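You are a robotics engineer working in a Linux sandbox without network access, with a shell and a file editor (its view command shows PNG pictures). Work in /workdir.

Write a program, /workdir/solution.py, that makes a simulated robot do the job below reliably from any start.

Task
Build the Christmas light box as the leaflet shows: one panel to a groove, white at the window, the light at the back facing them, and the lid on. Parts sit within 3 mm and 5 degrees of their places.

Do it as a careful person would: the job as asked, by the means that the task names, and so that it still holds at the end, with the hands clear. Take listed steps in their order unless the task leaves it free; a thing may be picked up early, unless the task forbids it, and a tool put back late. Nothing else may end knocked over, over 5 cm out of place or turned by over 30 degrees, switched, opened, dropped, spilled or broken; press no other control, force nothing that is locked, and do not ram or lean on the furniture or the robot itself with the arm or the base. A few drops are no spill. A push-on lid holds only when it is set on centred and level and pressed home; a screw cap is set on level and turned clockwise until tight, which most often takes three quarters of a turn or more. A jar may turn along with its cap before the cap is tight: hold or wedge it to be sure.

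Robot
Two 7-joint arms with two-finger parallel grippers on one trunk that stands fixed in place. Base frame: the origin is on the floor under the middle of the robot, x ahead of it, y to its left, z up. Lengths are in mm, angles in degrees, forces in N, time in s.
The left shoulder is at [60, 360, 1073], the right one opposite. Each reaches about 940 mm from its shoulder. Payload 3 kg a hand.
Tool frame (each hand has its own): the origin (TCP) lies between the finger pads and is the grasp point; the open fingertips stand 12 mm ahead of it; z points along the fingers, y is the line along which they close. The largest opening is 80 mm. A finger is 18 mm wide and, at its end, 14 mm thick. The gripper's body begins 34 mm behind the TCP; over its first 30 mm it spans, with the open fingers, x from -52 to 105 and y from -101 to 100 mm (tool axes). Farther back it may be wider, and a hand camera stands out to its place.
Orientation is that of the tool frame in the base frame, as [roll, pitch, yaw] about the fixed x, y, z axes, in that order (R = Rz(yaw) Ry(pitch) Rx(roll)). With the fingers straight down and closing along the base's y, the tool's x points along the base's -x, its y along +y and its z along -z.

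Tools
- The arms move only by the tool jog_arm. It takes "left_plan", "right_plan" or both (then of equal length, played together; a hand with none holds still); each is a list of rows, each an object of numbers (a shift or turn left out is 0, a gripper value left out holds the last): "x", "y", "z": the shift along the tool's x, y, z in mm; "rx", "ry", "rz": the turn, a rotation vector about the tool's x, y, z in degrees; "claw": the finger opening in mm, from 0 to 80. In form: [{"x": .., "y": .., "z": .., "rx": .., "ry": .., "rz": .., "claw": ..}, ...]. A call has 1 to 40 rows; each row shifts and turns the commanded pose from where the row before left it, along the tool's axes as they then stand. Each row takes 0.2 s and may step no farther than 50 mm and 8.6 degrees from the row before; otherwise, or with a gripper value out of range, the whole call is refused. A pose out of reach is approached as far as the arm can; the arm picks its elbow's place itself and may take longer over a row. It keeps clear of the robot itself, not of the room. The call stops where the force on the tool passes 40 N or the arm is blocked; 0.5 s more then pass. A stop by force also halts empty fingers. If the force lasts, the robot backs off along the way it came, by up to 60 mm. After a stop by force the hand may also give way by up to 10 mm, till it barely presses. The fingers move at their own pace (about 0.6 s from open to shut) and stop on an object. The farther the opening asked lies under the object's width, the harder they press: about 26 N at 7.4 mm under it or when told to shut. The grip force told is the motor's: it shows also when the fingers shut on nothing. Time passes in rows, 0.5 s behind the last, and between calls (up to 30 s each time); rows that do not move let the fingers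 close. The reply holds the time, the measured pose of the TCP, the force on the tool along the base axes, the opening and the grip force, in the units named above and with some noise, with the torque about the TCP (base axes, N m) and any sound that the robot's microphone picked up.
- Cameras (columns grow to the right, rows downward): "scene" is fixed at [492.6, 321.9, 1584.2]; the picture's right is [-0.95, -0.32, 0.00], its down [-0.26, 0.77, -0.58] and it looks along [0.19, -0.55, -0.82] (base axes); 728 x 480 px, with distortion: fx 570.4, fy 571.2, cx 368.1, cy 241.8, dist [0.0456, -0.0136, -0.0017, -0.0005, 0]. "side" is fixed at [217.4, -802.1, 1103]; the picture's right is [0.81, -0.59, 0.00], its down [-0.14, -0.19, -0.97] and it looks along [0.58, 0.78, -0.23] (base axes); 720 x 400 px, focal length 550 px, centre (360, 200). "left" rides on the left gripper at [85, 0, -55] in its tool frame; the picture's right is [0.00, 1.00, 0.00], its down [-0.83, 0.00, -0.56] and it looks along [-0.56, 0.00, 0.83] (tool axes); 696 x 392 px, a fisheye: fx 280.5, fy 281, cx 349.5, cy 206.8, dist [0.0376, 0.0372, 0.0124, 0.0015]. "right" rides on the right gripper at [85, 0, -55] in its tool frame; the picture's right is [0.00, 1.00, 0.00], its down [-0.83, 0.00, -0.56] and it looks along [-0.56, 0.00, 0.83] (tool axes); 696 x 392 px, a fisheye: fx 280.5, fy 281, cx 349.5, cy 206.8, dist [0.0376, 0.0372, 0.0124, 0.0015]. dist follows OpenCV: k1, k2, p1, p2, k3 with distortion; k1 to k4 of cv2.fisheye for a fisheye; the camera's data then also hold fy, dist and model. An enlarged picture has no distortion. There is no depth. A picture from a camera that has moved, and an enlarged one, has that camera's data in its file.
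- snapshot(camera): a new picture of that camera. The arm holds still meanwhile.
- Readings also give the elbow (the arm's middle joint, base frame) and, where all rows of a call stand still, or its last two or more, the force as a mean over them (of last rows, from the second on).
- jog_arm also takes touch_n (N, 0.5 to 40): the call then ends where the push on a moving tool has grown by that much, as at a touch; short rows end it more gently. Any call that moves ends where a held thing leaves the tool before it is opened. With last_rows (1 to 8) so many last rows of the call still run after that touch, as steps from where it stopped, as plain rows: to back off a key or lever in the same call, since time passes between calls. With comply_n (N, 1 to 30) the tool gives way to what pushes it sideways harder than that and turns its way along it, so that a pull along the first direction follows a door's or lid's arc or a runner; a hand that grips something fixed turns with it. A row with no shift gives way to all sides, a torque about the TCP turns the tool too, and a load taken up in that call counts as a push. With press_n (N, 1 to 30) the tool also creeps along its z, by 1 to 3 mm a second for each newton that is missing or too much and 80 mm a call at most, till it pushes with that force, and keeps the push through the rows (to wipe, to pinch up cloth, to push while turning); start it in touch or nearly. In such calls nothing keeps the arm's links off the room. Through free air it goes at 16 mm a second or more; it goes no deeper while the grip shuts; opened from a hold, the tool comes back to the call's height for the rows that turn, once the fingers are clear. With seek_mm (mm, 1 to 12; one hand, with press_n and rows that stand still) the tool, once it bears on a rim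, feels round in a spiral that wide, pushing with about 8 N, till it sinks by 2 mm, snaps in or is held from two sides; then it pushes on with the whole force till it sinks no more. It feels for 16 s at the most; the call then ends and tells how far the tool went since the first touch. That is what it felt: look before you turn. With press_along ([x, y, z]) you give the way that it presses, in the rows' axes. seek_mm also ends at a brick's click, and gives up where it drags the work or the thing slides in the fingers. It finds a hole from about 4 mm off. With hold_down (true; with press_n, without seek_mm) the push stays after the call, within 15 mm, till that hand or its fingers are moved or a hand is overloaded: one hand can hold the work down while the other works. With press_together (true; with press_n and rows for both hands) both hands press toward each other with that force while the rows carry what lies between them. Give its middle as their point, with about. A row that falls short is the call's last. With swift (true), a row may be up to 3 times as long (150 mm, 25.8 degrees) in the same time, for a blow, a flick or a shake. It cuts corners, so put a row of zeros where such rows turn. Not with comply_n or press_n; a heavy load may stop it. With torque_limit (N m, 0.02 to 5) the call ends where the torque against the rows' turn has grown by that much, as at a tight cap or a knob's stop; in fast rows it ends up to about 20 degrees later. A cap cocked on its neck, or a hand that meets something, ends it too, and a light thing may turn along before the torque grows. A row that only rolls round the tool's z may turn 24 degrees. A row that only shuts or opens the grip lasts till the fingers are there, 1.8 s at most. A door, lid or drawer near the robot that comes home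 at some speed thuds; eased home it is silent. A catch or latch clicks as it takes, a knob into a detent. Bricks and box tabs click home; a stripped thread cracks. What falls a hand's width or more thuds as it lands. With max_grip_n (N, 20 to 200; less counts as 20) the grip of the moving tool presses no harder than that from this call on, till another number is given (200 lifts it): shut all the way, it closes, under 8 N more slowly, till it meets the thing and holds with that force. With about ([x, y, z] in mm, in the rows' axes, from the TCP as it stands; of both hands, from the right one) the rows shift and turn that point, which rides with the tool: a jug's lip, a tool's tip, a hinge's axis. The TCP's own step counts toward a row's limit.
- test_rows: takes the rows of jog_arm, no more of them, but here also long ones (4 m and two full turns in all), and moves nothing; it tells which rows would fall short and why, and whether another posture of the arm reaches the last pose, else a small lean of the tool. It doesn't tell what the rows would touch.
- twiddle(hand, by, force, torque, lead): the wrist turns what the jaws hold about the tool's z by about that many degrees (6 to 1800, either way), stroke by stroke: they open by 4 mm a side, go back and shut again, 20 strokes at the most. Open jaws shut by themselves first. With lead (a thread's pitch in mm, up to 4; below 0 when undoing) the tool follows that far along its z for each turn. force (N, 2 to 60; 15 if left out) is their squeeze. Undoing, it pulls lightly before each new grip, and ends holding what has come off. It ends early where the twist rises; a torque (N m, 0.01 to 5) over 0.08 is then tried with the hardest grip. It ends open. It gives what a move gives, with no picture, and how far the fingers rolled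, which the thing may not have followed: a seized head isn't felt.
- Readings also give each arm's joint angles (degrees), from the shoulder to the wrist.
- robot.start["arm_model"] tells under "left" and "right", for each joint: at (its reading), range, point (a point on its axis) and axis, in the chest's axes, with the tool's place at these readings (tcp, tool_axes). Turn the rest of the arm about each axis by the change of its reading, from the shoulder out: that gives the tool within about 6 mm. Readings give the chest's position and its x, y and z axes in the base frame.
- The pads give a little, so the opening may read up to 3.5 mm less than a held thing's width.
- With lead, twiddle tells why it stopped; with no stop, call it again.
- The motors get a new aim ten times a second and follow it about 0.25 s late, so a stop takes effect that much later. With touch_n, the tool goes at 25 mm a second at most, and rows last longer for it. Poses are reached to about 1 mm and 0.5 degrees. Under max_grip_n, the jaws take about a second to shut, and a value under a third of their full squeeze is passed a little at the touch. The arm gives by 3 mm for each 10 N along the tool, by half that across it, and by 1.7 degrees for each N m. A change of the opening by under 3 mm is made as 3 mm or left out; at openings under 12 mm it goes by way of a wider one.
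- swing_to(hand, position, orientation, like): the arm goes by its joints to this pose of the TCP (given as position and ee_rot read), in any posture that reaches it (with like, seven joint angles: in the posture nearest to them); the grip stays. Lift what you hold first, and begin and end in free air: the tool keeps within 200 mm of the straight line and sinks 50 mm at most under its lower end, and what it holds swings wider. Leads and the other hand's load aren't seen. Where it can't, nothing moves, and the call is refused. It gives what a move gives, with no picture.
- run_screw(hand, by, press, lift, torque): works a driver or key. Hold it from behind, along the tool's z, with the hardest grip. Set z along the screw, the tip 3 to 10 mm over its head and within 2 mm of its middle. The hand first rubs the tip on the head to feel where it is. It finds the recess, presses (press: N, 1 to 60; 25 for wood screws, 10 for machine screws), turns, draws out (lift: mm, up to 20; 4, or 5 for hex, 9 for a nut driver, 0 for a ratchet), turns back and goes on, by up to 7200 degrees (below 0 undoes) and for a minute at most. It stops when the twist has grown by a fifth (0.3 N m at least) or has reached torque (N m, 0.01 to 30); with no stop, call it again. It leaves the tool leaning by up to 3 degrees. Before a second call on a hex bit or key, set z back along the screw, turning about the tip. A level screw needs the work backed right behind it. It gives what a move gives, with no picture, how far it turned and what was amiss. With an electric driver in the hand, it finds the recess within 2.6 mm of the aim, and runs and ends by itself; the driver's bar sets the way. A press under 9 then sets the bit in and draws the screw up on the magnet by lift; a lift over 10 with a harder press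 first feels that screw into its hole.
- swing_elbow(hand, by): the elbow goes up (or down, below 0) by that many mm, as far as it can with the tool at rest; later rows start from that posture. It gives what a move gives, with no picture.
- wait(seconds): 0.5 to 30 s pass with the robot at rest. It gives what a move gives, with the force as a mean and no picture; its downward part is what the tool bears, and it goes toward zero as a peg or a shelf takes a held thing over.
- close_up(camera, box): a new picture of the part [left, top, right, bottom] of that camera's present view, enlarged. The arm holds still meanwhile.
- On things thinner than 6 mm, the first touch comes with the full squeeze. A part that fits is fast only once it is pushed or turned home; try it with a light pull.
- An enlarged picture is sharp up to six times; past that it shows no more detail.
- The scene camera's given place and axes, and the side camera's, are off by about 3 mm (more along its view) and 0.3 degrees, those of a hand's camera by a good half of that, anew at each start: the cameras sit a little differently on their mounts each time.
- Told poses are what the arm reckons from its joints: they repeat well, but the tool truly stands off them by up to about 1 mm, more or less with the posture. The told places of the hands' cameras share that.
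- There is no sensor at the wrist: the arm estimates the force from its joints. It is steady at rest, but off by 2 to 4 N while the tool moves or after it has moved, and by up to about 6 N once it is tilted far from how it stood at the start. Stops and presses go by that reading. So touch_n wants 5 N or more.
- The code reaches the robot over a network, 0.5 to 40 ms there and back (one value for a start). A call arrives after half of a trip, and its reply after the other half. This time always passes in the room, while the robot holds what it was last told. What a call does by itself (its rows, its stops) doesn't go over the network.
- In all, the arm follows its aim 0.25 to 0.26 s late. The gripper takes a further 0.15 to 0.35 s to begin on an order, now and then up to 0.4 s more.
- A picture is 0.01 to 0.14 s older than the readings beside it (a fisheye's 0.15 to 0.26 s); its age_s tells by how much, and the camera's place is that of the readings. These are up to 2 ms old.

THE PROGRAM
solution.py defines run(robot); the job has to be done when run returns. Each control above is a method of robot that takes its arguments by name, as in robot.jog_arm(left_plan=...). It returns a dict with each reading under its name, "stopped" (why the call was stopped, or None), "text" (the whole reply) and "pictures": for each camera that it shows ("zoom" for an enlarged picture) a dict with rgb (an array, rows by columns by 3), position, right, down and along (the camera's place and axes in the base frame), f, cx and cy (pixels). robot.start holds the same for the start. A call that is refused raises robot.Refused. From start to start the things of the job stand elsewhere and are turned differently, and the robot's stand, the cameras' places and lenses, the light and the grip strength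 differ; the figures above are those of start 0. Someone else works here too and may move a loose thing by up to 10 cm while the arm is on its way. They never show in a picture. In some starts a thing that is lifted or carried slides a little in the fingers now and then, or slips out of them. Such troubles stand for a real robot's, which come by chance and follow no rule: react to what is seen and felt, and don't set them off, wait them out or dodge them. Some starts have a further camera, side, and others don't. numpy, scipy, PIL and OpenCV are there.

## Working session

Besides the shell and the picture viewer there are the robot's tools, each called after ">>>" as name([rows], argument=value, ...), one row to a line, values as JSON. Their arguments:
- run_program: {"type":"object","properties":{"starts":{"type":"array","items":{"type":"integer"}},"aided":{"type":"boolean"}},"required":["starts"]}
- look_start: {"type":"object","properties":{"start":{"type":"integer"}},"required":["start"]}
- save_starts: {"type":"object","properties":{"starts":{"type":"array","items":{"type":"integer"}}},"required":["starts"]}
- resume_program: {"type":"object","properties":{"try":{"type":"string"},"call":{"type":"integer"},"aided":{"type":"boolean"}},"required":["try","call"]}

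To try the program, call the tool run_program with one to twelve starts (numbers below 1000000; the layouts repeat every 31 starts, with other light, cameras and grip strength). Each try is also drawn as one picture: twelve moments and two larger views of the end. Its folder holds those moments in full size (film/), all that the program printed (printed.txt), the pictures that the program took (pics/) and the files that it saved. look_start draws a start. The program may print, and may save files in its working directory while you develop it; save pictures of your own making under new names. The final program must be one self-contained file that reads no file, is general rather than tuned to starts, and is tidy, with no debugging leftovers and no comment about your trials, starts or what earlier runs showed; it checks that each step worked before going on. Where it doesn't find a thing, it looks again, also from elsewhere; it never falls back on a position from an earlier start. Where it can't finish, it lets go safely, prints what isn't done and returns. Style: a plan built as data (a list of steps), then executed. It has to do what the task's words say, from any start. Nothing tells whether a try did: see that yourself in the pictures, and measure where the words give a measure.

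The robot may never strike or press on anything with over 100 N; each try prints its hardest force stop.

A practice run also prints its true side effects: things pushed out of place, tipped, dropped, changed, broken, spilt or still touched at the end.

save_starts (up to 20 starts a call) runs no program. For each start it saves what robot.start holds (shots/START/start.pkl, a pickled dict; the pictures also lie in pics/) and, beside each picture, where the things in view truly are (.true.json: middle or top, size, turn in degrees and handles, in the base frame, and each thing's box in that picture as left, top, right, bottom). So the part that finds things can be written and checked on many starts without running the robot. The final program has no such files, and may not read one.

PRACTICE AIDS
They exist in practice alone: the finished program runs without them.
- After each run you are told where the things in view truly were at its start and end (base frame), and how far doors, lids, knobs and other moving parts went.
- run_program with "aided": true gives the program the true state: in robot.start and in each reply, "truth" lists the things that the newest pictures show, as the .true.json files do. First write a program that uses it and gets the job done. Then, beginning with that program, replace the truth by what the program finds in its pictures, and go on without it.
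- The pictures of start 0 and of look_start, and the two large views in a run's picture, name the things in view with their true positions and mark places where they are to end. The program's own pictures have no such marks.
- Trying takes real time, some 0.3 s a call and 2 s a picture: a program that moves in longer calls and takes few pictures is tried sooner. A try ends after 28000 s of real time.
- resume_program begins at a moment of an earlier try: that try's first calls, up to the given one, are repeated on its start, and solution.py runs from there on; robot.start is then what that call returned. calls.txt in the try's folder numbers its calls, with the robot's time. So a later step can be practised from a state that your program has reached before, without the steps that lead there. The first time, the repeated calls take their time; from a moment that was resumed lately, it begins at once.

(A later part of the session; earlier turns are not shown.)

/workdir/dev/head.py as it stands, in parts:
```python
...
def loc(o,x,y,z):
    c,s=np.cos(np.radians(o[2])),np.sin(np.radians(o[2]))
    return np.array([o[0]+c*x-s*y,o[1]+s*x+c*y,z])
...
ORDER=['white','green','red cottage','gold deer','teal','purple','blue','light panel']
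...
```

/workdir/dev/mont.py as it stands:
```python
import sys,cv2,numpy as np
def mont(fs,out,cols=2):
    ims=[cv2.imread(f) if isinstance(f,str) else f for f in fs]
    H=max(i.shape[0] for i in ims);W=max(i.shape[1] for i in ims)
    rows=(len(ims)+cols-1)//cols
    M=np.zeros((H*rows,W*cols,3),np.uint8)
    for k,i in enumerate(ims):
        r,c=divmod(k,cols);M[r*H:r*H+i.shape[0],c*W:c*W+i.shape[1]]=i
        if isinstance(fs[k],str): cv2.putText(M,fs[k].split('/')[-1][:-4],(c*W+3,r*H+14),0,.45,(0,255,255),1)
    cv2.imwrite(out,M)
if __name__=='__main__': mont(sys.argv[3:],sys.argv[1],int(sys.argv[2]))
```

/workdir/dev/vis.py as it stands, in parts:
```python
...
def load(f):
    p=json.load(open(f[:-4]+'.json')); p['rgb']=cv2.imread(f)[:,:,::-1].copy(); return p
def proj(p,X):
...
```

>>> run_program(starts=[0,2,3,5,7,8,11,12,15,16,19,21], aided=true)

```text
start 0: the program ran to its end; ended at 83 s after 66 calls; force stops 0; side effects: none; picture: runs/009_start0/film.png
truly, at the start (base frame, mm): light box case middle [819.0, -153.0, 789.0], turned -130.0 degrees; white snowman panel middle [617.0, 61.0, 793.0], turned -100.0 degrees; green fir panel middle [714.0, -337.0, 793.0], turned -86.0 degrees; red cottage panel middle [582.0, -347.0, 793.0], turned -86.0 degrees; gold deer panel middle [747.0, 38.0, 793.0], turned -100.0 degrees; teal forest panel middle [682.0, 49.0, 793.0], turned -100.0 degrees; purple mountain panel middle [648.0, -342.0, 793.0], turned -86.0 degrees; blue sky panel middle [812.0, 27.0, 793.0], turned -100.0 degrees; light panel middle [782.0, -333.0, 793.0], turned -86.0 degrees; red light box lid middle [631.0, -170.0, 757.0], turned -85.0 degrees; tiny present middle [610.0, 230.0, 754.0], turned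 -90.0 degrees; model lamp post middle [675.0, 230.0, 775.0], turned -90.0 degrees; slotted stand middle [683.0, -340.0, 750.0], turned -86.0 degrees; slotted stand middle [717.0, 43.0, 750.0], turned -100.0 degrees; battery tea light middle [610.0, 300.0, 760.0], turned -90.0 degrees; gold tree middle [745.0, 230.0, 777.0], turned -90.0 degrees
truly, at the end (base frame, mm): light box case middle [815.0, -156.0, 789.0], turned -130.0 degrees; white snowman panel middle [780.0, -127.0, 791.0], turned -130.0 degrees; green fir panel middle [789.0, -135.0, 791.0], turned -130.0 degrees; red cottage panel middle [582.0, -347.0, 793.0], turned -86.0 degrees; gold deer panel middle [808.0, -150.0, 791.0], turned -130.0 degrees; teal forest panel middle [682.0, 49.0, 793.0], turned -100.0 degrees; purple mountain panel middle [648.0, -342.0, 793.0], turned -86.0 degrees; blue sky panel middle [812.0, 27.0, 793.0], turned -100.0 degrees; light panel middle [782.0, -333.0, 793.0], turned -86.0 degrees; red light box lid middle [815.0, -156.0, 844.0], turned -130.0 degrees; light box leaflet middle [1020.0, -183.0, 873.0], turned -90.0 degrees; slotted stand middle [717.0, 43.0, 750.0], turned -100.0 degrees; slotted stand middle [683.0, -340.0, 750.0], turned -86.0 degrees; red roof middle [840.0, 215.0, 774.0], turned -90.0 degrees; gold tree middle [745.0, 230.0, 777.0], turned -90.0 degrees; low wall middle [707.0, 675.0, 774.0], turned -90.0 degrees

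start 2: the program ran to its end; ended at 87 s after 66 calls; force stops 1, the hardest at 46 N; side effects: none; picture: runs/009_start2/film.png
truly, at the start (base frame, mm): light box case middle [808.0, -201.0, 789.0], turned -148.0 degrees; white snowman panel middle [639.0, 29.0, 793.0], turned -96.0 degrees; green fir panel middle [784.0, -376.0, 793.0], turned -88.0 degrees; red cottage panel middle [653.0, -380.0, 793.0], turned -88.0 degrees; gold deer panel middle [771.0, 16.0, 793.0], turned -96.0 degrees; teal forest panel middle [705.0, 23.0, 793.0], turned -96.0 degrees; purple mountain panel middle [719.0, -378.0, 793.0], turned -88.0 degrees; blue sky panel middle [836.0, 10.0, 793.0], turned -96.0 degrees; light panel middle [853.0, -374.0, 793.0], turned -88.0 degrees; red light box lid middle [634.0, -207.0, 757.0], turned -94.0 degrees; slotted stand middle [740.0, 19.0, 750.0], turned -96.0 degrees; model lamp post middle [675.0, 180.0, 775.0], turned -90.0 degrees; gold tree middle [745.0, 180.0, 777.0], turned -90.0 degrees; tiny present middle [610.0, 180.0, 754.0], turned -90.0 degrees; snowman figure middle [680.0, 255.0, 770.0], turned -90.0 degrees; red roof middle [840.0, 165.0, 774.0], turned -90.0 degrees
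truly, at the end (base frame, mm): light box case middle [805.0, -201.0, 789.0], turned -151.0 degrees; white snowman panel middle [639.0, 29.0, 793.0], turned -96.0 degrees; green fir panel middle [789.0, -172.0, 791.0], turned -151.0 degrees; red cottage panel middle [653.0, -380.0, 793.0], turned -88.0 degrees; gold deer panel middle [801.0, -193.0, 791.0], turned -151.0 degrees; teal forest panel middle [807.0, -204.0, 791.0], turned -151.0 degrees; purple mountain panel middle [719.0, -378.0, 793.0], turned -88.0 degrees; blue sky panel middle [836.0, 10.0, 793.0], turned -96.0 degrees; light panel middle [853.0, -374.0, 793.0], turned -88.0 degrees; red light box lid middle [805.0, -202.0, 844.0], turned -151.0 degrees; light box leaflet middle [1017.0, -203.0, 873.0], turned -89.0 degrees; slotted stand middle [754.0, -377.0, 750.0], turned -88.0 degrees; slotted stand middle [740.0, 19.0, 750.0], turned -96.0 degrees; red roof middle [840.0, 165.0, 774.0], turned -90.0 degrees; gold tree middle [745.0, 180.0, 777.0], turned -90.0 degrees; low wall middle [707.0, 625.0, 774.0], turned -90.0 degrees

start 3: the program ran to its end; ended at 81 s after 66 calls; force stops 0; side effects: none; picture: runs/009_start3/film.png
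truly, at the start (base frame, mm): light box case middle [800.0, -165.0, 789.0], turned -90.0 degrees; white snowman panel middle [589.0, 16.0, 793.0], turned -96.0 degrees; green fir panel middle [753.0, -368.0, 793.0], turned -93.0 degrees; red cottage panel middle [621.0, -361.0, 793.0], turned -93.0 degrees; gold deer panel middle [720.0, 2.0, 793.0], turned -96.0 degrees; teal forest panel middle [654.0, 9.0, 793.0], turned -96.0 degrees; purple mountain panel middle [687.0, -365.0, 793.0], turned -93.0 degrees; blue sky panel middle [785.0, -5.0, 793.0], turned -96.0 degrees; light panel middle [822.0, -372.0, 793.0], turned -93.0 degrees; red light box lid middle [640.0, -177.0, 757.0], turned 18.0 degrees; slotted stand middle [690.0, 5.0, 750.0], turned -96.0 degrees; model lamp post middle [675.0, 230.0, 775.0], turned -90.0 degrees; tiny present middle [610.0, 230.0, 754.0], turned -90.0 degrees; gold tree middle [745.0, 230.0, 777.0], turned -90.0 degrees; battery tea light middle [610.0, 300.0, 760.0], turned -90.0 degrees; snowman figure middle [680.0, 305.0, 770.0], turned -90.0 degrees
truly, at the end (base frame, mm): light box case middle [800.0, -168.0, 789.0], turned -90.0 degrees; white snowman panel middle [589.0, 16.0, 793.0], turned -96.0 degrees; green fir panel middle [767.0, -169.0, 791.0], turned -90.0 degrees; red cottage panel middle [627.0, -361.0, 793.0], turned -93.0 degrees; gold deer panel middle [720.0, 2.0, 793.0], turned -96.0 degrees; teal forest panel middle [803.0, -169.0, 791.0], turned -90.0 degrees; purple mountain panel middle [693.0, -365.0, 793.0], turned -93.0 degrees; blue sky panel middle [785.0, -5.0, 793.0], turned -96.0 degrees; light panel middle [843.0, -169.0, 791.0], turned -90.0 degrees; red light box lid middle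 [800.0, -169.0, 844.0], turned 90.0 degrees; light box leaflet middle [999.0, -138.0, 873.0], turned -84.0 degrees; slotted stand middle [690.0, 5.0, 750.0], turned -96.0 degrees; slotted stand middle [724.0, -367.0, 750.0], turned -93.0 degrees; red roof middle [840.0, 215.0, 774.0], turned -90.0 degrees; gold tree middle [745.0, 230.0, 777.0], turned -90.0 degrees; low wall middle [707.0, 675.0, 774.0], turned -90.0 degrees

start 5: the program ran to its end; ended at 31 s after 29 calls; force stops 0; side effects: none; picture: runs/009_start5/film.png
truly, at the start (base frame, mm): light box case middle [799.0, -141.0, 789.0], turned 85.0 degrees; white snowman panel middle [648.0, 50.0, 793.0], turned -87.0 degrees; green fir panel middle [711.0, -306.0, 793.0], turned -86.0 degrees; red cottage panel middle [579.0, -315.0, 793.0], turned -86.0 degrees; gold deer panel middle [780.0, 56.0, 793.0], turned -87.0 degrees; teal forest panel middle [714.0, 53.0, 793.0], turned -87.0 degrees; purple mountain panel middle [645.0, -310.0, 793.0], turned -86.0 degrees; blue sky panel middle [846.0, 59.0, 793.0], turned -87.0 degrees; light panel middle [779.0, -301.0, 793.0], turned -86.0 degrees; red light box lid middle [633.0, -123.0, 757.0], turned -90.0 degrees; slotted stand middle [680.0, -308.0, 750.0], turned -86.0 degrees; battery tea light middle [610.0, 350.0, 760.0], turned -90.0 degrees; low wall middle [707.0, 725.0, 774.0], turned -90.0 degrees
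truly, at the end (base frame, mm): light box case middle [799.0, -141.0, 789.0], turned 85.0 degrees; white snowman panel middle [648.0, 50.0, 793.0], turned -87.0 degrees; green fir panel middle [711.0, -306.0, 793.0], turned -86.0 degrees; red cottage panel middle [579.0, -315.0, 793.0], turned -86.0 degrees; gold deer panel middle [780.0, 56.0, 793.0], turned -87.0 degrees; teal forest panel middle [714.0, 53.0, 793.0], turned -87.0 degrees; purple mountain panel middle [645.0, -310.0, 793.0], turned -86.0 degrees; blue sky panel middle [846.0, 59.0, 793.0], turned -87.0 degrees; light panel middle [779.0, -301.0, 793.0], turned -86.0 degrees; red light box lid middle [799.0, -141.0, 844.0], turned -95.0 degrees; light box leaflet middle [1012.0, -183.0, 873.0], turned -89.0 degrees; slotted stand middle [750.0, 55.0, 750.0], turned -87.0 degrees; slotted stand middle [680.0, -308.0, 750.0], turned -86.0 degrees; battery tea light middle [610.0, 350.0, 760.0], turned -90.0 degrees; red roof middle [840.0, 265.0, 774.0], turned -90.0 degrees; low wall middle [707.0, 725.0, 774.0], turned -90.0 degrees

start 7: the program ran to its end; ended at 84 s after 66 calls; force stops 0; side effects: none; picture: runs/009_start7/film.png
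truly, at the start (base frame, mm): light box case middle [783.0, -196.0, 789.0], turned -90.0 degrees; white snowman panel middle [668.0, 68.0, 793.0], turned -105.0 degrees; green fir panel middle [735.0, -376.0, 793.0], turned -97.0 degrees; red cottage panel middle [604.0, -359.0, 793.0], turned -97.0 degrees; gold deer panel middle [795.0, 34.0, 793.0], turned -105.0 degrees; teal forest panel middle [731.0, 51.0, 793.0], turned -105.0 degrees; purple mountain panel middle [670.0, -368.0, 793.0], turned -97.0 degrees; blue sky panel middle [859.0, 17.0, 793.0], turned -105.0 degrees; light panel middle [803.0, -385.0, 793.0], turned -97.0 degrees; red light box lid middle [628.0, -182.0, 757.0], turned -174.0 degrees; slotted stand middle [766.0, 42.0, 750.0], turned -105.0 degrees; model lamp post middle [675.0, 230.0, 775.0], turned -90.0 degrees; tiny present middle [610.0, 230.0, 754.0], turned -90.0 degrees; gold tree middle [745.0, 230.0, 777.0], turned -90.0 degrees; red roof middle [840.0, 215.0, 774.0], turned -90.0 degrees; slotted stand middle [705.0, -372.0, 750.0], turned -97.0 degrees
truly, at the end (base frame, mm): light box case middle [784.0, -199.0, 789.0], turned -90.0 degrees; white snowman panel middle [668.0, 68.0, 793.0], turned -105.0 degrees; green fir panel middle [751.0, -199.0, 791.0], turned -90.0 degrees; red cottage panel middle [604.0, -359.0, 793.0], turned -97.0 degrees; gold deer panel middle [795.0, 34.0, 793.0], turned -105.0 degrees; teal forest panel middle [787.0, -199.0, 791.0], turned -91.0 degrees; purple mountain panel middle [670.0, -368.0, 793.0], turned -97.0 degrees; blue sky panel middle [859.0, 17.0, 793.0], turned -105.0 degrees; light panel middle [828.0, -199.0, 791.0], turned -90.0 degrees; red light box lid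 middle [784.0, -198.0, 844.0], turned -90.0 degrees; light box leaflet middle [1014.0, -165.0, 873.0], turned -90.0 degrees; slotted stand middle [705.0, -372.0, 750.0], turned -97.0 degrees; slotted stand middle [766.0, 42.0, 750.0], turned -105.0 degrees; low wall middle [707.0, 675.0, 774.0], turned -90.0 degrees

start 8: the program ran to its end; ended at 86 s after 66 calls; force stops 0; side effects: none; picture: runs/009_start8/film.png
truly, at the start (base frame, mm): light box case middle [812.0, -147.0, 789.0], turned -78.0 degrees; white snowman panel middle [672.0, 48.0, 793.0], turned -86.0 degrees; green fir panel middle [755.0, -332.0, 793.0], turned -97.0 degrees; red cottage panel middle [624.0, -315.0, 793.0], turned -97.0 degrees; gold deer panel middle [804.0, 56.0, 793.0], turned -86.0 degrees; teal forest panel middle [738.0, 52.0, 793.0], turned -86.0 degrees; purple mountain panel middle [690.0, -324.0, 793.0], turned -97.0 degrees; blue sky panel middle [870.0, 60.0, 793.0], turned -86.0 degrees; light panel middle [823.0, -341.0, 793.0], turned -97.0 degrees; red light box lid middle [633.0, -115.0, 757.0], turned 12.0 degrees; slotted stand middle [725.0, -328.0, 750.0], turned -97.0 degrees; tiny present middle [610.0, 230.0, 754.0], turned -90.0 degrees; model lamp post middle [675.0, 230.0, 775.0], turned -90.0 degrees; battery tea light middle [610.0, 300.0, 760.0], turned -90.0 degrees; snowman figure middle [680.0, 305.0, 770.0], turned -90.0 degrees; gold tree middle [745.0, 230.0, 777.0], turned -90.0 degrees
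truly, at the end (base frame, mm): light box case middle [810.0, -150.0, 789.0], turned -76.0 degrees; white snowman panel middle [672.0, 48.0, 793.0], turned -86.0 degrees; green fir panel middle [778.0, -158.0, 791.0], turned -76.0 degrees; red cottage panel middle [790.0, -155.0, 791.0], turned -76.0 degrees; gold deer panel middle [803.0, 56.0, 793.0], turned -86.0 degrees; teal forest panel middle [813.0, -149.0, 791.0], turned -76.0 degrees; purple mountain panel middle [689.0, -324.0, 793.0], turned -97.0 degrees; blue sky panel middle [869.0, 61.0, 793.0], turned -86.0 degrees; light panel middle [823.0, -341.0, 793.0], turned -97.0 degrees; red light box lid middle [810.0, -150.0, 844.0], turned -76.0 degrees; light box leaflet middle [1013.0, -146.0, 873.0], turned -91.0 degrees; slotted stand middle [725.0, -328.0, 750.0], turned -97.0 degrees; slotted stand middle [773.0, 55.0, 750.0], turned -86.0 degrees; red roof middle [840.0, 215.0, 774.0], turned -90.0 degrees; gold tree middle [745.0, 230.0, 777.0], turned -90.0 degrees; model lamp post middle [675.0, 230.0, 775.0], turned -90.0 degrees

start 11: the program ran to its end; ended at 37 s after 28 calls; force stops 0; side effects: none; picture: runs/009_start11/film.png
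truly, at the start (base frame, mm): light box case middle [856.0, -229.0, 789.0], turned 91.0 degrees; white snowman panel middle [650.0, 20.0, 793.0], turned -98.0 degrees; green fir panel middle [763.0, -424.0, 793.0], turned -94.0 degrees; red cottage panel middle [632.0, -413.0, 793.0], turned -94.0 degrees; gold deer panel middle [781.0, 1.0, 793.0], turned -98.0 degrees; teal forest panel middle [716.0, 10.0, 793.0], turned -98.0 degrees; purple mountain panel middle [698.0, -418.0, 793.0], turned -94.0 degrees; blue sky panel middle [846.0, -9.0, 793.0], turned -98.0 degrees; light panel middle [832.0, -429.0, 793.0], turned -94.0 degrees; red light box lid middle [682.0, -244.0, 757.0], turned -77.0 degrees; slotted stand middle [733.0, -421.0, 750.0], turned -94.0 degrees; slotted stand middle [751.0, 5.0, 750.0], turned -98.0 degrees; tiny present middle [660.0, 180.0, 754.0], turned -90.0 degrees; model lamp post middle [725.0, 180.0, 775.0], turned -90.0 degrees; gold tree middle [795.0, 180.0, 777.0], turned -90.0 degrees
truly, at the end (base frame, mm): light box case middle [857.0, -228.0, 789.0], turned 90.0 degrees; white snowman panel middle [650.0, 20.0, 793.0], turned -98.0 degrees; green fir panel middle [763.0, -423.0, 793.0], turned -94.0 degrees; red cottage panel middle [631.0, -413.0, 793.0], turned -94.0 degrees; gold deer panel middle [781.0, 1.0, 793.0], turned -98.0 degrees; teal forest panel middle [716.0, 10.0, 793.0], turned -98.0 degrees; purple mountain panel middle [697.0, -418.0, 793.0], turned -94.0 degrees; blue sky panel middle [846.0, -9.0, 793.0], turned -98.0 degrees; light panel middle [813.0, -228.0, 791.0], turned 90.0 degrees; red light box lid middle [682.0, -244.0, 757.0], turned -77.0 degrees; light box leaflet middle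 [1047.0, -225.0, 873.0], turned -93.0 degrees; slotted stand middle [733.0, -421.0, 750.0], turned -94.0 degrees; slotted stand middle [751.0, 5.0, 750.0], turned -98.0 degrees; red roof middle [890.0, 165.0, 774.0], turned -90.0 degrees; gold tree middle [795.0, 180.0, 777.0], turned -90.0 degrees; model lamp post middle [725.0, 180.0, 775.0], turned -90.0 degrees

start 12: the program ran to its end; ended at 82 s after 66 calls; force stops 0; side effects: none; picture: runs/009_start12/film.png
truly, at the start (base frame, mm): light box case middle [799.0, -182.0, 789.0], turned -115.0 degrees; white snowman panel middle [606.0, 12.0, 793.0], turned -89.0 degrees; green fir panel middle [784.0, -358.0, 793.0], turned -91.0 degrees; red cottage panel middle [652.0, -355.0, 793.0], turned -91.0 degrees; gold deer panel middle [738.0, 16.0, 793.0], turned -89.0 degrees; teal forest panel middle [672.0, 14.0, 793.0], turned -89.0 degrees; purple mountain panel middle [718.0, -357.0, 793.0], turned -91.0 degrees; blue sky panel middle [804.0, 17.0, 793.0], turned -89.0 degrees; light panel middle [852.0, -360.0, 793.0], turned -91.0 degrees; red light box lid middle [617.0, -183.0, 757.0], turned 11.0 degrees; slotted stand middle [753.0, -357.0, 750.0], turned -91.0 degrees; tiny present middle [610.0, 230.0, 754.0], turned -90.0 degrees
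truly, at the end (base frame, mm): light box case middle [795.0, -185.0, 789.0], turned -115.0 degrees; white snowman panel middle [606.0, 12.0, 793.0], turned -89.0 degrees; green fir panel middle [766.0, -171.0, 791.0], turned -115.0 degrees; red cottage panel middle [651.0, -355.0, 793.0], turned -91.0 degrees; gold deer panel middle [738.0, 15.0, 793.0], turned -89.0 degrees; teal forest panel middle [798.0, -187.0, 791.0], turned -115.0 degrees; purple mountain panel middle [717.0, -357.0, 793.0], turned -91.0 degrees; blue sky panel middle [804.0, 17.0, 793.0], turned -89.0 degrees; light panel middle [834.0, -204.0, 791.0], turned -115.0 degrees; red light box lid middle [619.0, -153.0, 757.0], turned 11.0 degrees; light box leaflet middle [995.0, -80.0, 873.0], turned -91.0 degrees; slotted stand middle [753.0, -357.0, 750.0], turned -91.0 degrees; slotted stand middle [708.0, 15.0, 750.0], turned -89.0 degrees; red roof middle [840.0, 215.0, 774.0], turned -90.0 degrees; low wall middle [707.0, 675.0, 774.0], turned -90.0 degrees

start 15: the program ran to its end; ended at 83 s after 66 calls; force stops 0; side effects: none; picture: runs/009_start15/film.png
truly, at the start (base frame, mm): light box case middle [814.0, -151.0, 789.0], turned -49.0 degrees; white snowman panel middle [588.0, 66.0, 793.0], turned -97.0 degrees; green fir panel middle [745.0, -336.0, 793.0], turned -89.0 degrees; red cottage panel middle [613.0, -339.0, 793.0], turned -89.0 degrees; gold deer panel middle [719.0, 51.0, 793.0], turned -97.0 degrees; teal forest panel middle [654.0, 58.0, 793.0], turned -97.0 degrees; purple mountain panel middle [679.0, -338.0, 793.0], turned -89.0 degrees; blue sky panel middle [785.0, 43.0, 793.0], turned -97.0 degrees; light panel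 middle [813.0, -335.0, 793.0], turned -89.0 degrees; red light box lid middle [636.0, -130.0, 757.0], turned -86.0 degrees; model lamp post middle [675.0, 230.0, 775.0], turned -90.0 degrees; slotted stand middle [689.0, 54.0, 750.0], turned -97.0 degrees; tiny present middle [610.0, 230.0, 754.0], turned -90.0 degrees; gold tree middle [745.0, 230.0, 777.0], turned -90.0 degrees; snowman figure middle [680.0, 305.0, 770.0], turned -90.0 degrees; battery tea light middle [610.0, 300.0, 760.0], turned -90.0 degrees
truly, at the end (base frame, mm): light box case middle [814.0, -153.0, 789.0], turned -48.0 degrees; white snowman panel middle [780.0, -183.0, 791.0], turned -48.0 degrees; green fir panel middle [790.0, -175.0, 791.0], turned -48.0 degrees; red cottage panel middle [798.0, -167.0, 791.0], turned -47.0 degrees; gold deer panel middle [719.0, 51.0, 793.0], turned -97.0 degrees; teal forest panel middle [654.0, 58.0, 793.0], turned -97.0 degrees; purple mountain panel middle [679.0, -338.0, 793.0], turned -89.0 degrees; blue sky panel middle [785.0, 43.0, 793.0], turned -97.0 degrees; light panel middle [813.0, -335.0, 793.0], turned -89.0 degrees; red light box lid middle [814.0, -152.0, 844.0], turned -47.0 degrees; light box leaflet middle [1014.0, -165.0, 873.0], turned -90.0 degrees; slotted stand middle [714.0, -337.0, 750.0], turned -89.0 degrees; slotted stand middle [689.0, 54.0, 750.0], turned -97.0 degrees; red roof middle [840.0, 215.0, 774.0], turned -90.0 degrees; gold tree middle [745.0, 230.0, 777.0], turned -90.0 degrees; model lamp post middle [675.0, 230.0, 775.0], turned -90.0 degrees

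start 16: the program ran to its end; ended at 80 s after 65 calls; force stops 0; side effects: none; picture: runs/009_start16/film.png
truly, at the start (base frame, mm): light box case middle [840.0, -178.0, 789.0], turned -90.0 degrees; white snowman panel middle [649.0, 32.0, 793.0], turned -87.0 degrees; green fir panel middle [737.0, -371.0, 793.0], turned -97.0 degrees; red cottage panel middle [606.0, -355.0, 793.0], turned -97.0 degrees; gold deer panel middle [781.0, 38.0, 793.0], turned -87.0 degrees; teal forest panel middle [715.0, 35.0, 793.0], turned -87.0 degrees; purple mountain panel middle [672.0, -363.0, 793.0], turned -97.0 degrees; blue sky panel middle [847.0, 41.0, 793.0], turned -87.0 degrees; light panel middle [805.0, -380.0, 793.0], turned -97.0 degrees; red light box lid middle [689.0, -156.0, 757.0], turned -73.0 degrees; low wall middle [707.0, 675.0, 774.0], turned -90.0 degrees; slotted stand middle [707.0, -368.0, 750.0], turned -97.0 degrees; battery tea light middle [610.0, 300.0, 760.0], turned -90.0 degrees; low wall middle [753.0, 675.0, 774.0], turned -90.0 degrees; wall stand middle [730.0, 675.0, 749.0], turned -90.0 degrees; snowy base middle [755.0, 470.0, 749.0], turned -90.0 degrees
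truly, at the end (base frame, mm): light box case middle [839.0, -179.0, 789.0], turned -90.0 degrees; white snowman panel middle [795.0, -180.0, 791.0], turned -90.0 degrees; green fir panel middle [737.0, -371.0, 793.0], turned -97.0 degrees; red cottage panel middle [819.0, -179.0, 791.0], turned -90.0 degrees; gold deer panel middle [781.0, 38.0, 793.0], turned -87.0 degrees; teal forest panel middle [842.0, -179.0, 791.0], turned -90.0 degrees; purple mountain panel middle [672.0, -363.0, 793.0], turned -97.0 degrees; blue sky panel middle [847.0, 42.0, 793.0], turned -87.0 degrees; light panel middle [805.0, -380.0, 793.0], turned -97.0 degrees; red light box lid middle [839.0, -179.0, 844.0], turned -90.0 degrees; light box leaflet middle [1016.0, -117.0, 873.0], turned -91.0 degrees; slotted stand middle [707.0, -368.0, 750.0], turned -97.0 degrees; slotted stand middle [751.0, 37.0, 750.0], turned -87.0 degrees; low wall middle [707.0, 675.0, 774.0], turned -90.0 degrees; battery tea light middle [610.0, 300.0, 760.0], turned -90.0 degrees; low wall middle [753.0, 675.0, 774.0], turned -90.0 degrees

start 19: the program ran to its end; ended at 32 s after 29 calls; force stops 0; side effects: none; picture: runs/009_start19/film.png
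truly, at the start (base frame, mm): light box case middle [795.0, -160.0, 789.0], turned -29.0 degrees; white snowman panel middle [594.0, 79.0, 793.0], turned -105.0 degrees; green fir panel middle [793.0, -349.0, 793.0], turned -79.0 degrees; red cottage panel middle [663.0, -373.0, 793.0], turned -79.0 degrees; gold deer panel middle [722.0, 44.0, 793.0], turned -105.0 degrees; teal forest panel middle [658.0, 62.0, 793.0], turned -105.0 degrees; purple mountain panel middle [728.0, -361.0, 793.0], turned -79.0 degrees; blue sky panel middle [785.0, 27.0, 793.0], turned -105.0 degrees; light panel middle [860.0, -336.0, 793.0], turned -79.0 degrees; red light box lid middle [611.0, -164.0, 757.0], turned -81.0 degrees; slotted stand middle [763.0, -354.0, 750.0], turned -79.0 degrees; low wall middle [707.0, 675.0, 774.0], turned -90.0 degrees; battery tea light middle [610.0, 300.0, 760.0], turned -90.0 degrees
truly, at the end (base frame, mm): light box case middle [795.0, -160.0, 789.0], turned -29.0 degrees; white snowman panel middle [594.0, 79.0, 793.0], turned -105.0 degrees; green fir panel middle [793.0, -349.0, 793.0], turned -79.0 degrees; red cottage panel middle [663.0, -373.0, 793.0], turned -79.0 degrees; gold deer panel middle [722.0, 44.0, 793.0], turned -105.0 degrees; teal forest panel middle [658.0, 62.0, 793.0], turned -105.0 degrees; purple mountain panel middle [728.0, -361.0, 793.0], turned -79.0 degrees; blue sky panel middle [785.0, 27.0, 793.0], turned -105.0 degrees; light panel middle [860.0, -336.0, 793.0], turned -79.0 degrees; red light box lid middle [795.0, -160.0, 844.0], turned -29.0 degrees; light box leaflet middle [1014.0, -159.0, 873.0], turned -88.0 degrees; slotted stand middle [763.0, -354.0, 750.0], turned -79.0 degrees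; slotted stand middle [692.0, 52.0, 750.0], turned -105.0 degrees; low wall middle [707.0, 675.0, 774.0], turned -90.0 degrees; red roof middle [840.0, 215.0, 774.0], turned -90.0 degrees; gold tree middle [745.0, 230.0, 777.0], turned -90.0 degrees

start 21: the program ran to its end; ended at 87 s after 65 calls; force stops 0; side effects: none; picture: runs/009_start21/film.png
truly, at the start (base frame, mm): light box case middle [790.0, -167.0, 789.0], turned -176.0 degrees; white snowman panel middle [652.0, 23.0, 793.0], turned -76.0 degrees; green fir panel middle [740.0, -361.0, 793.0], turned -79.0 degrees; red cottage panel middle [611.0, -386.0, 793.0], turned -79.0 degrees; gold deer panel middle [780.0, 55.0, 793.0], turned -76.0 degrees; teal forest panel middle [716.0, 39.0, 793.0], turned -76.0 degrees; purple mountain panel middle [676.0, -373.0, 793.0], turned -79.0 degrees; blue sky panel middle [844.0, 71.0, 793.0], turned -76.0 degrees; light panel middle [808.0, -348.0, 793.0], turned -79.0 degrees; red light box lid middle [641.0, -181.0, 757.0], turned -92.0 degrees; slotted stand middle [710.0, -366.0, 750.0], turned -79.0 degrees; low wall middle [707.0, 675.0, 774.0], turned -90.0 degrees; battery tea light middle [610.0, 300.0, 760.0], turned -90.0 degrees
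truly, at the end (base frame, mm): light box case middle [786.0, -166.0, 789.0], turned -176.0 degrees; white snowman panel middle [652.0, 23.0, 793.0], turned -76.0 degrees; green fir panel middle [740.0, -361.0, 793.0], turned -79.0 degrees; red cottage panel middle [785.0, -145.0, 791.0], turned -176.0 degrees; gold deer panel middle [780.0, 55.0, 793.0], turned -76.0 degrees; teal forest panel middle [716.0, 39.0, 793.0], turned -76.0 degrees; purple mountain panel middle [787.0, -180.0, 791.0], turned -176.0 degrees; blue sky panel middle [844.0, 71.0, 793.0], turned -76.0 degrees; light panel middle [789.0, -209.0, 791.0], turned -176.0 degrees; red light box lid middle [787.0, -165.0, 844.0], turned -176.0 degrees; light box leaflet middle [998.0, -130.0, 873.0], turned -89.0 degrees; slotted stand middle [710.0, -366.0, 750.0], turned -79.0 degrees; slotted stand middle [751.0, 48.0, 750.0], turned -76.0 degrees; red roof middle [840.0, 215.0, 774.0], turned -90.0 degrees; low wall middle [707.0, 675.0, 774.0], turned -90.0 degrees; gold tree middle [745.0, 230.0, 777.0], turned -90.0 degrees
```

```bash
cd /workdir; for n in 0 2 3 5 7 8 11 12 15 16 19 21; do echo "== $n"; cat runs/009_start$n/notes.txt | grep -v "^    .*panel\|light box case" | cut -c1-200; done
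```

```text
== 0
    red light box lid [631.0, -170.0, 757.0] -85.0 0
white rel [ 6.46  0.43 36.53] 4 1.9
gold deer rel [ 6.39 -0.01 37.58] 4 1.9
green rel [ 7.07 -0.2  36.17] 4 1.9
lid w 20.8 [ 631.1 -170.6  766. ]
    red light box lid [631.0, -170.0, 757.0] -85.0 0
    red light box lid [815.0, -155.0, 872.0] -130.0 0
STOP stopped in row 12 (right hand): the force on the tool changed by as much as was asked; the commanded pose now lies on the row's line, as far along as the tool got [ 815.1 -156.3  853.1] [0.9, -0.
TEXT ["stopped in row 12 (right hand): the force on the tool changed by as much as was asked; the commanded pose now lies on the row's line, as far along as the tool got"]
ERR [ 0.1 -0.3  8.1] [ 815. -156.  845.] [18.1, 59.9, -5.3, 57.3, 5.1, 63.1, 58.1]
lid z [ 815.1 -156.3  853.1] [0.9, -0.1, 1.1]
    red light box lid [815.0, -156.0, 844.0] -130.0 0
    red light box lid [815.0, -156.0, 844.0] -130.0 0
== 2
    red light box lid [634.0, -207.0, 757.0] -94.0 0
gold deer rel [ 6.58  1.18 36.89] 4 2.0
green rel [ 6.25  0.87 36.15] 4 2.0
teal rel [ 6.4   0.84 35.92] 4 2.0
lid w 20.4 [ 634.6 -207.5  767.5]
    red light box lid [634.0, -207.0, 757.0] -94.0 0
    red light box lid [804.0, -201.0, 870.0] -148.0 0
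STOP stopped in row 12 (right hand): the force on the tool passed its limit at 46 N (the readings are from after the stop); the commanded pose is now the measured one [ 804.3 -202.1  854.9] [3.0, 1.1,
TEXT ['stops so far: 1, the hardest at 46 N', 'stopped in row 12 (right hand): the force on the tool passed its limit at 46 N (the readings are from after the stop); the commanded pose is now the meas
ERR [ 1.3 -0.1  9.9] [ 803. -202.  845.] [12.3, 53.3, -0.4, 68.9, 0.4, 57.6, 65.7]
lid z [ 804.3 -202.1  854.9] [3.0, 1.1, 0.6]
    red light box lid [805.0, -202.0, 844.0] -151.0 0
TEXT ['stops so far: 1, the hardest at 46 N']
TEXT ['stops so far: 1, the hardest at 46 N']
    red light box lid [805.0, -202.0, 844.0] -151.0 0
== 3
    red light box lid [640.0, -177.0, 757.0] 18.0 0
green rel [ 7.29  0.22 36.11] 4 2.0
teal rel [ 7.77 -0.23 36.41] 4 2.0
light panel rel [ 7.09  0.08 36.16] 4 10.1
lid w 20.9 [ 640.5 -177.1  767. ]
    red light box lid [640.0, -177.0, 757.0] 18.0 0
    red light box lid [800.0, -168.0, 870.0] 90.0 0
STOP stopped in row 12 (right hand): the force on the tool changed by as much as was asked; the commanded pose now lies on the row's line, as far along as the tool got [ 800.2 -168.1  853.9] [0.1, -0.
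TEXT ["stopped in row 12 (right hand): the force on the tool changed by as much as was asked; the commanded pose now lies on the row's line, as far along as the tool got"]
ERR [ 0.2 -0.1  8.9] [ 800. -168.  845.] [4.4, 55.8, 15.8, 66.3, -15.1, 59.8, -51.0]
lid z [ 800.2 -168.1  853.9] [0.1, -0.8, 0.3]
    red light box lid [800.0, -169.0, 844.0] 90.0 0
    red light box lid [800.0, -169.0, 844.0] 90.0 0
== 5
    red light box lid [633.0, -123.0, 757.0] -90.0 0
lid w 21.1 [ 632.3 -123.7  766.8]
    red light box lid [633.0, -124.0, 757.0] -90.0 0
    red light box lid [799.0, -140.0, 871.0] -94.0 0
STOP stopped in row 12 (right hand): the force on the tool changed by as much as was asked; the commanded pose now lies on the row's line, as far along as the tool got [ 799.  -140.4  853.8] [0.4, -0.
TEXT ["stopped in row 12 (right hand): the force on the tool changed by as much as was asked; the commanded pose now lies on the row's line, as far along as the tool got"]
ERR [0.  0.6 8.8] [ 799. -141.  845.] [14.6, 56.3, 3.2, 63.6, -3.0, 60.1, 22.5]
lid z [ 799.  -140.4  853.8] [0.4, -0.1, 2.8]
    red light box lid [799.0, -141.0, 844.0] -94.0 0
    red light box lid [799.0, -141.0, 844.0] -95.0 0
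== 7
    red light box lid [628.0, -182.0, 757.0] -174.0 0
green rel [ 6.74 -0.33 36.55] 4 2.1
teal rel [ 5.81  0.01 36.37] 4 2.1
light panel rel [ 5.98  0.18 36.64] 4 9.9
lid w 20.7 [ 627.7 -182.5  767.4]
    red light box lid [628.0, -182.0, 757.0] -175.0 0
    red light box lid [785.0, -200.0, 869.0] -90.0 1
STOP stopped in row 11 (right hand): the force on the tool changed by as much as was asked; the commanded pose now lies on the row's line, as far along as the tool got [ 785.1 -198.4  854.3] [-2.3, -1
TEXT ["stopped in row 11 (right hand): the force on the tool changed by as much as was asked; the commanded pose now lies on the row's line, as far along as the tool got"]
ERR [1.1 0.6 9.3] [ 784. -199.  845.] [1.8, 50.5, 14.9, 75.8, -14.0, 55.3, -64.5]
lid z [ 785.1 -198.4  854.3] [-2.3, -1.1, 1.9]
    red light box lid [785.0, -198.0, 844.0] -90.0 0
    red light box lid [784.0, -198.0, 844.0] -90.0 0
== 8
    red light box lid [633.0, -115.0, 757.0] 12.0 0
green rel [ 7.78  0.26 36.19] 4 2.0
teal rel [ 5.73  0.39 36.07] 4 2.0
red cottage rel [ 8.69  0.57 36.38] 4 2.0
lid w 20.7 [ 633.1 -116.   767. ]
    red light box lid [633.0, -116.0, 757.0] 12.0 0
    red light box lid [810.0, -151.0, 871.0] -76.0 0
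STOP stopped in row 12 (right hand): the force on the tool changed by as much as was asked; the commanded pose now lies on the row's line, as far along as the tool got [ 810.9 -149.7  854.2] [0.4, -0.
TEXT ["stopped in row 12 (right hand): the force on the tool changed by as much as was asked; the commanded pose now lies on the row's line, as far along as the tool got"]
ERR [0.9 0.3 9.2] [ 810. -150.  845.] [22.1, 59.3, -11.3, 58.9, 11.1, 62.5, 99.0]
lid z [ 810.9 -149.7  854.2] [0.4, -0.6, -0.8]
    red light box lid [810.0, -150.0, 844.0] -76.0 0
    red light box lid [810.0, -150.0, 844.0] -76.0 0
== 11
    red light box lid [682.0, -244.0, 757.0] -77.0 0
light panel rel [ 6.95  0.12 37.13] 4 9.9
lid far
== 12
    red light box lid [617.0, -183.0, 757.0] 11.0 0
green rel [ 6.45  0.77 36.84] 4 1.9
teal rel [ 6.65  0.11 36.38] 4 1.9
light panel rel [ 7.61  0.66 36.34] 4 10.0
STOP stopped in row 2 (right hand): the force on the tool changed by as much as was asked; the commanded pose now lies on the row's line, as far along as the tool got [ 617.4 -183.   786.4] [1.3, 1.1,
TEXT ["stopped in row 2 (right hand): the force on the tool changed by as much as was asked; the commanded pose now lies on the row's line, as far along as the tool got"]
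ERR [ 0.4  0.  19.4] [ 617. -183.  767.] [14.9, 33.2, 2.6, 118.7, -2.4, 28.0, 19.3]
lid w 0.0 [ 617.1 -183.1  786.6]
    red light box lid [619.0, -153.0, 757.0] 11.0 0
    red light box lid [619.0, -153.0, 757.0] 11.0 0
STOP stopped in row 12 (right hand): the force on the tool changed by as much as was asked; the commanded pose now lies on the row's line, as far along as the tool got [ 796.6 -185.3  849.5] [0.7, 0.6
TEXT ["stopped in row 12 (right hand): the force on the tool changed by as much as was asked; the commanded pose now lies on the row's line, as far along as the tool got"]
ERR [ 0.6 -0.3  4.5] [ 796. -185.  845.] [6.7, 53.6, 9.9, 69.7, -9.6, 57.5, -36.0]
lid z [ 796.6 -185.3  849.5] [0.7, 0.6, 2.9]
    red light box lid [619.0, -153.0, 757.0] 11.0 0
    red light box lid [619.0, -153.0, 757.0] 11.0 0
== 15
    red light box lid [636.0, -130.0, 757.0] -86.0 0
green rel [ 7.37 -0.16 36.6 ] 4 2.0
red cottage rel [ 6.66 -0.14 36.56] 4 2.0
white rel [ 5.66 -0.11 36.82] 4 2.0
lid w 20.9 [ 636.  -130.3  766.4]
    red light box lid [636.0, -130.0, 757.0] -85.0 0
    red light box lid [815.0, -152.0, 871.0] -47.0 0
STOP stopped in row 12 (right hand): the force on the tool changed by as much as was asked; the commanded pose now lies on the row's line, as far along as the tool got [ 813.8 -152.4  853.2] [-1.3, 0.
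TEXT ["stopped in row 12 (right hand): the force on the tool changed by as much as was asked; the commanded pose now lies on the row's line, as far along as the tool got"]
ERR [-0.2  0.6  8.2] [ 814. -153.  845.] [10.5, 60.0, 8.6, 57.3, -8.4, 63.3, -19.5]
lid z [ 813.8 -152.4  853.2] [-1.3, 0.6, 1.1]
    red light box lid [814.0, -152.0, 844.0] -47.0 0
    red light box lid [814.0, -152.0, 844.0] -47.0 0
== 16
    red light box lid [689.0, -156.0, 757.0] -73.0 0
teal rel [ 5.76 -0.24 36.08] 4 2.0
red cottage rel [ 6.69  0.16 36.46] 4 2.0
white rel [ 5.74  0.02 36.79] 4 2.0
lid w 21.1 [ 688.5 -156.7  766. ]
    red light box lid [689.0, -157.0, 757.0] -73.0 0
    red light box lid [839.0, -179.0, 872.0] -90.0 0
STOP stopped in row 12 (right hand): the force on the tool changed by as much as was asked; the commanded pose now lies on the row's line, as far along as the tool got [ 839.  -179.1  853.3] [0.6, 0.3
TEXT ["stopped in row 12 (right hand): the force on the tool changed by as much as was asked; the commanded pose now lies on the row's line, as far along as the tool got"]
ERR [ 0.  -0.1  8.3] [ 839. -179.  845.] [13.2, 67.2, -0.2, 43.7, 0.1, 69.1, 29.9]
lid z [ 839.  -179.1  853.3] [0.6, 0.3, 2.7]
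    red light box lid [840.0, -179.0, 844.0] -90.0 0
    red light box lid [839.0, -179.0, 844.0] -90.0 0
== 19
    red light box lid [611.0, -164.0, 757.0] -81.0 0
lid w 20.8 [ 610.9 -164.   766.6]
    red light box lid [611.0, -164.0, 757.0] -81.0 0
    red light box lid [796.0, -160.0, 870.0] -29.0 0
STOP stopped in row 12 (right hand): the force on the tool changed by as much as was asked; the commanded pose now lies on the row's line, as far along as the tool got [ 795.1 -160.4  853.7] [-0.1, 0.
TEXT ["stopped in row 12 (right hand): the force on the tool changed by as much as was asked; the commanded pose now lies on the row's line, as far along as the tool got"]
ERR [ 0.1 -0.4  8.7] [ 795. -160.  845.] [5.4, 55.0, 15.0, 67.6, -14.3, 59.1, -30.1]
lid z [ 795.1 -160.4  853.7] [-0.1, 0.1, 0.2]
    red light box lid [795.0, -160.0, 844.0] -29.0 0
    red light box lid [795.0, -160.0, 844.0] -29.0 0
== 21
    red light box lid [641.0, -181.0, 757.0] -92.0 0
light panel rel [ 5.66  0.58 36.94] 4 9.9
red cottage rel [ 5.79 -0.4  35.95] 4 2.1
purple rel [ 6.45  0.49 37.03] 4 2.1
lid w 20.9 [ 640.4 -180.7  766.4]
    red light box lid [641.0, -181.0, 757.0] -92.0 0
    red light box lid [786.0, -166.0, 871.0] -175.0 0
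STOP stopped in row 12 (right hand): the force on the tool changed by as much as was asked; the commanded pose now lies on the row's line, as far along as the tool got [ 786.4 -165.3  853.9] [0.1, 0.1
TEXT ["stopped in row 12 (right hand): the force on the tool changed by as much as was asked; the commanded pose now lies on the row's line, as far along as the tool got"]
ERR [0.4 0.7 8.9] [ 786. -166.  845.] [20.1, 51.7, -7.3, 72.2, 7.0, 56.3, 95.8]
lid z [ 786.4 -165.3  853.9] [0.1, 0.1, 0.0]
    red light box lid [786.0, -165.0, 844.0] -176.0 0
    red light box lid [787.0, -165.0, 844.0] -176.0 0
```

```bash
cd /workdir; cat > dev/data.py <<'E'
import json,glob,numpy as np,cv2
def loadpic(f):
    p=json.load(open(f[:-4]+'.json')); p['rgb']=cv2.imread(f)[:,:,::-1].copy(); p['file']=f; return p
def entries(run):
    L=json.load(open(f'/workdir/runs/{run}/log.json'))
    fs=[f for f in sorted(glob.glob(f'/workdir/runs/{run}/pics/*.png')) if '/000_' not in f]
    for f,l in zip(fs,L[1:]): l['file']=f
    return L[1:]
def th(e,n): return next((t for t in e['truth'] if t['name'].startswith(n)),None)
def ob(e,n):
    t=th(e,n);return None if t is None else np.array([*t['centre'][:2],t['yaw']])
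def stands(e): return [np.array([*t['centre'][:2],t['yaw']]) for t in e['truth'] if t['name']=='slotted stand' and t['centre'][1]<250]
RUNS=[f'009_start{n}' for n in (0,2,3,5,7,8,11,12,15,16,19,21)]
E
python3 - <<'E'
import sys;sys.path.insert(0,'dev')
from data import *
from vis import proj
from head import *
def col(p,X):
    q=proj(p,np.array(X)).round().astype(int);c=p['rgb'][q[:,1].clip(0,391),q[:,0].clip(0,695)].astype(float)+2
    c=np.median(c,0);return np.array([np.log(c[0]/c[1]),np.log(c[2]/c[1]),np.log(c.mean())])
for r in RUNS:
    E=entries(r);S=[e for e in E if e['tag']=='survey'];e=S[-1];P=[loadpic(x['file']) for x in S]
    l=ob(e,'red light');c=ob(e,'light box case');st=sorted(stands(e),key=lambda o:o[1])
    im=P[1]['rgb'].astype(float)+2;a=np.log(im[...,0]/im[...,1]);b=np.log(im[...,2]/im[...,1])
    m=(a<-.12)&(b<.0)&(a>-.6)&(im[...,1]>40);t=np.array([np.median(a[m]),np.median(b[m]),np.log(np.median(im[m].mean(1)))])
    out=[('stand',col(P[0],[loc(st[0],x,y,760) for x in(-66,66) for y in range(-110,50,10)])),('rim',col(P[4],[loc(c,x,y,838) for x in range(-50,50,10) for y in(-54,54)])),('lid',col(P[1],[loc(l,x,y,752) for x in(-40,40) for y in(-40,0,40)]))]
    for n in ORDER:
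        o=ob(e,n);p=P[0] if o[1]<-170 else P[2]
        out.append((n[:3],col(p,[loc(o,x,-3 if n[0]!='l' else 0,834 if n[0]!='l' else 839) for x in range(-50,50,5)])))
    if r==RUNS[0]: print('table'.ljust(16),*[n.ljust(15) for n,_ in out])
    f=lambda v:'%4.0f%5.0f%5.0f |'%tuple(v*100)
    print(f(t),*[f(v-t) for n,v in out],sep='')
E
```

```text
table            stand           rim             lid             whi             gre             red             gol             tea             pur             blu             lig            
 -20  -17  450 |  42  -14    5 |  39  -16   25 | 153   34  -44 |  28    3    9 | -48  -34  -82 | 124   11  -44 |  51  -74  -43 | -21    2  -65 |  34   44    5 | -23   65 -109 |  17   18  -76 |
 -22  -14  470 |  43  -11   -6 |  38  -15   11 | 147   28  -46 |  25    7   30 | -19  -26  -75 |  91   -4  -45 |  47  -73  -25 | -35    7  -51 |  35   37  -11 | -16   62  -97 |  48   19  -84 |
 -23  -12  439 |  41  -14   19 |  39  -17   30 | 151   28  -44 |  26    9   64 | -36  -31  -67 | 106    4  -25 |  49  -79  -16 | -31    9  -34 |  36   46    4 | -21   66  -84 |  15   13  -59 |
 -18  -17  446 |  44  -15   15 |  37  -18  -14 | 146   28  -37 |  23    9   47 | -49  -30  -76 | 138   23  -42 |  50  -95  -33 | -84   12  -61 |  32   40   18 | -26   63  -96 |  19   17  -67 |
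 -16  -24  452 |  44  -13    4 |  34  -15   27 | 145   22  -37 |  22   10   47 | -34  -33  -85 | 103   -0  -44 |  50 -105  -40 | -72    9  -68 |  33   41    2 | -19   66 -115 |  18   14  -81 |
 -21  -14  460 |  43  -14   18 |  41  -24   -6 | 144   29  -37 |  33   -2   20 |  36  -17   -3 |  89   -4  -42 |  46  -52  -27 |  15   -5  -18 |  39   11  -11 | -20   64 -102 |  25    5   19 |
 -19  -13  443 |  44  -14    5 |  38  -18    7 | 149   29  -38 |  25    7   46 | -23  -28  -65 |  60  -11  -11 |  51  -86  -33 | -33    9  -40 |  35   30    7 | -23   64 -108 |  11   10  -62 |
 -19  -15  461 |  41  -13    1 |  38  -17   23 | 145   26  -39 |  24    9   42 | -57  -32 -105 | 119    7  -53 |  50  -85  -38 | -56    8  -64 |  37   51  -32 | -15   65 -106 |  19   15  -87 |
 -21  -16  445 |  43  -13   16 |  26  -12    2 | 148   29  -36 |  32   -4    9 |  25  -17    0 |  47  -16    9 |  44  -50   14 |   7    1    3 |  37    9    8 | -15   46  -52 |   6    5  -13 |
 -23  -15  455 |  43  -12   -5 |  38  -16    4 | 145   28  -38 |  28    5   39 |  10  -21  -37 |  84   -3  -40 |  46  -58   -7 | -24    8  -23 |  36   23   -5 |   4   47  -66 |   6    8  -55 |
 -22  -17  467 |  37   -9   -7 |  21  -19  -18 | 144   27  -41 |  26    4   16 |  20  -21  -30 |  73   -9  -21 |  45  -59  -17 | -13    6  -48 |  37   27    1 | -17   51  -82 |  78   16  -75 |
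 -23  -13  469 |  41  -16    5 |  36  -16   35 | 143   26  -41 |  25    5   20 | -56  -34 -106 | 120   14  -37 |  49  -85  -47 | -53    7  -71 |  33   46   -6 | -17   62 -106 |  17   18  -78 |
```

```bash
cd /workdir; python3 - <<'E'
import sys;sys.path.insert(0,'dev')
from data import *
from mont import mont
fs=[]
for r in ('009_start0','009_start2','009_start11','009_start21'):
    fs+=[e['file'] for e in entries(r) if e['tag']=='case zoom']
for r in ('009_start2','009_start3','009_start12','009_start21'):
    fs+=[e['file'] for e in entries(r) if e['tag'].startswith('hover')][-1:]
mont([cv2.resize(cv2.imread(f),None,fx=.72,fy=.72,interpolation=cv2.INTER_AREA) for f in fs],'w/a.png',4)
E
```

```text
(no output)
```

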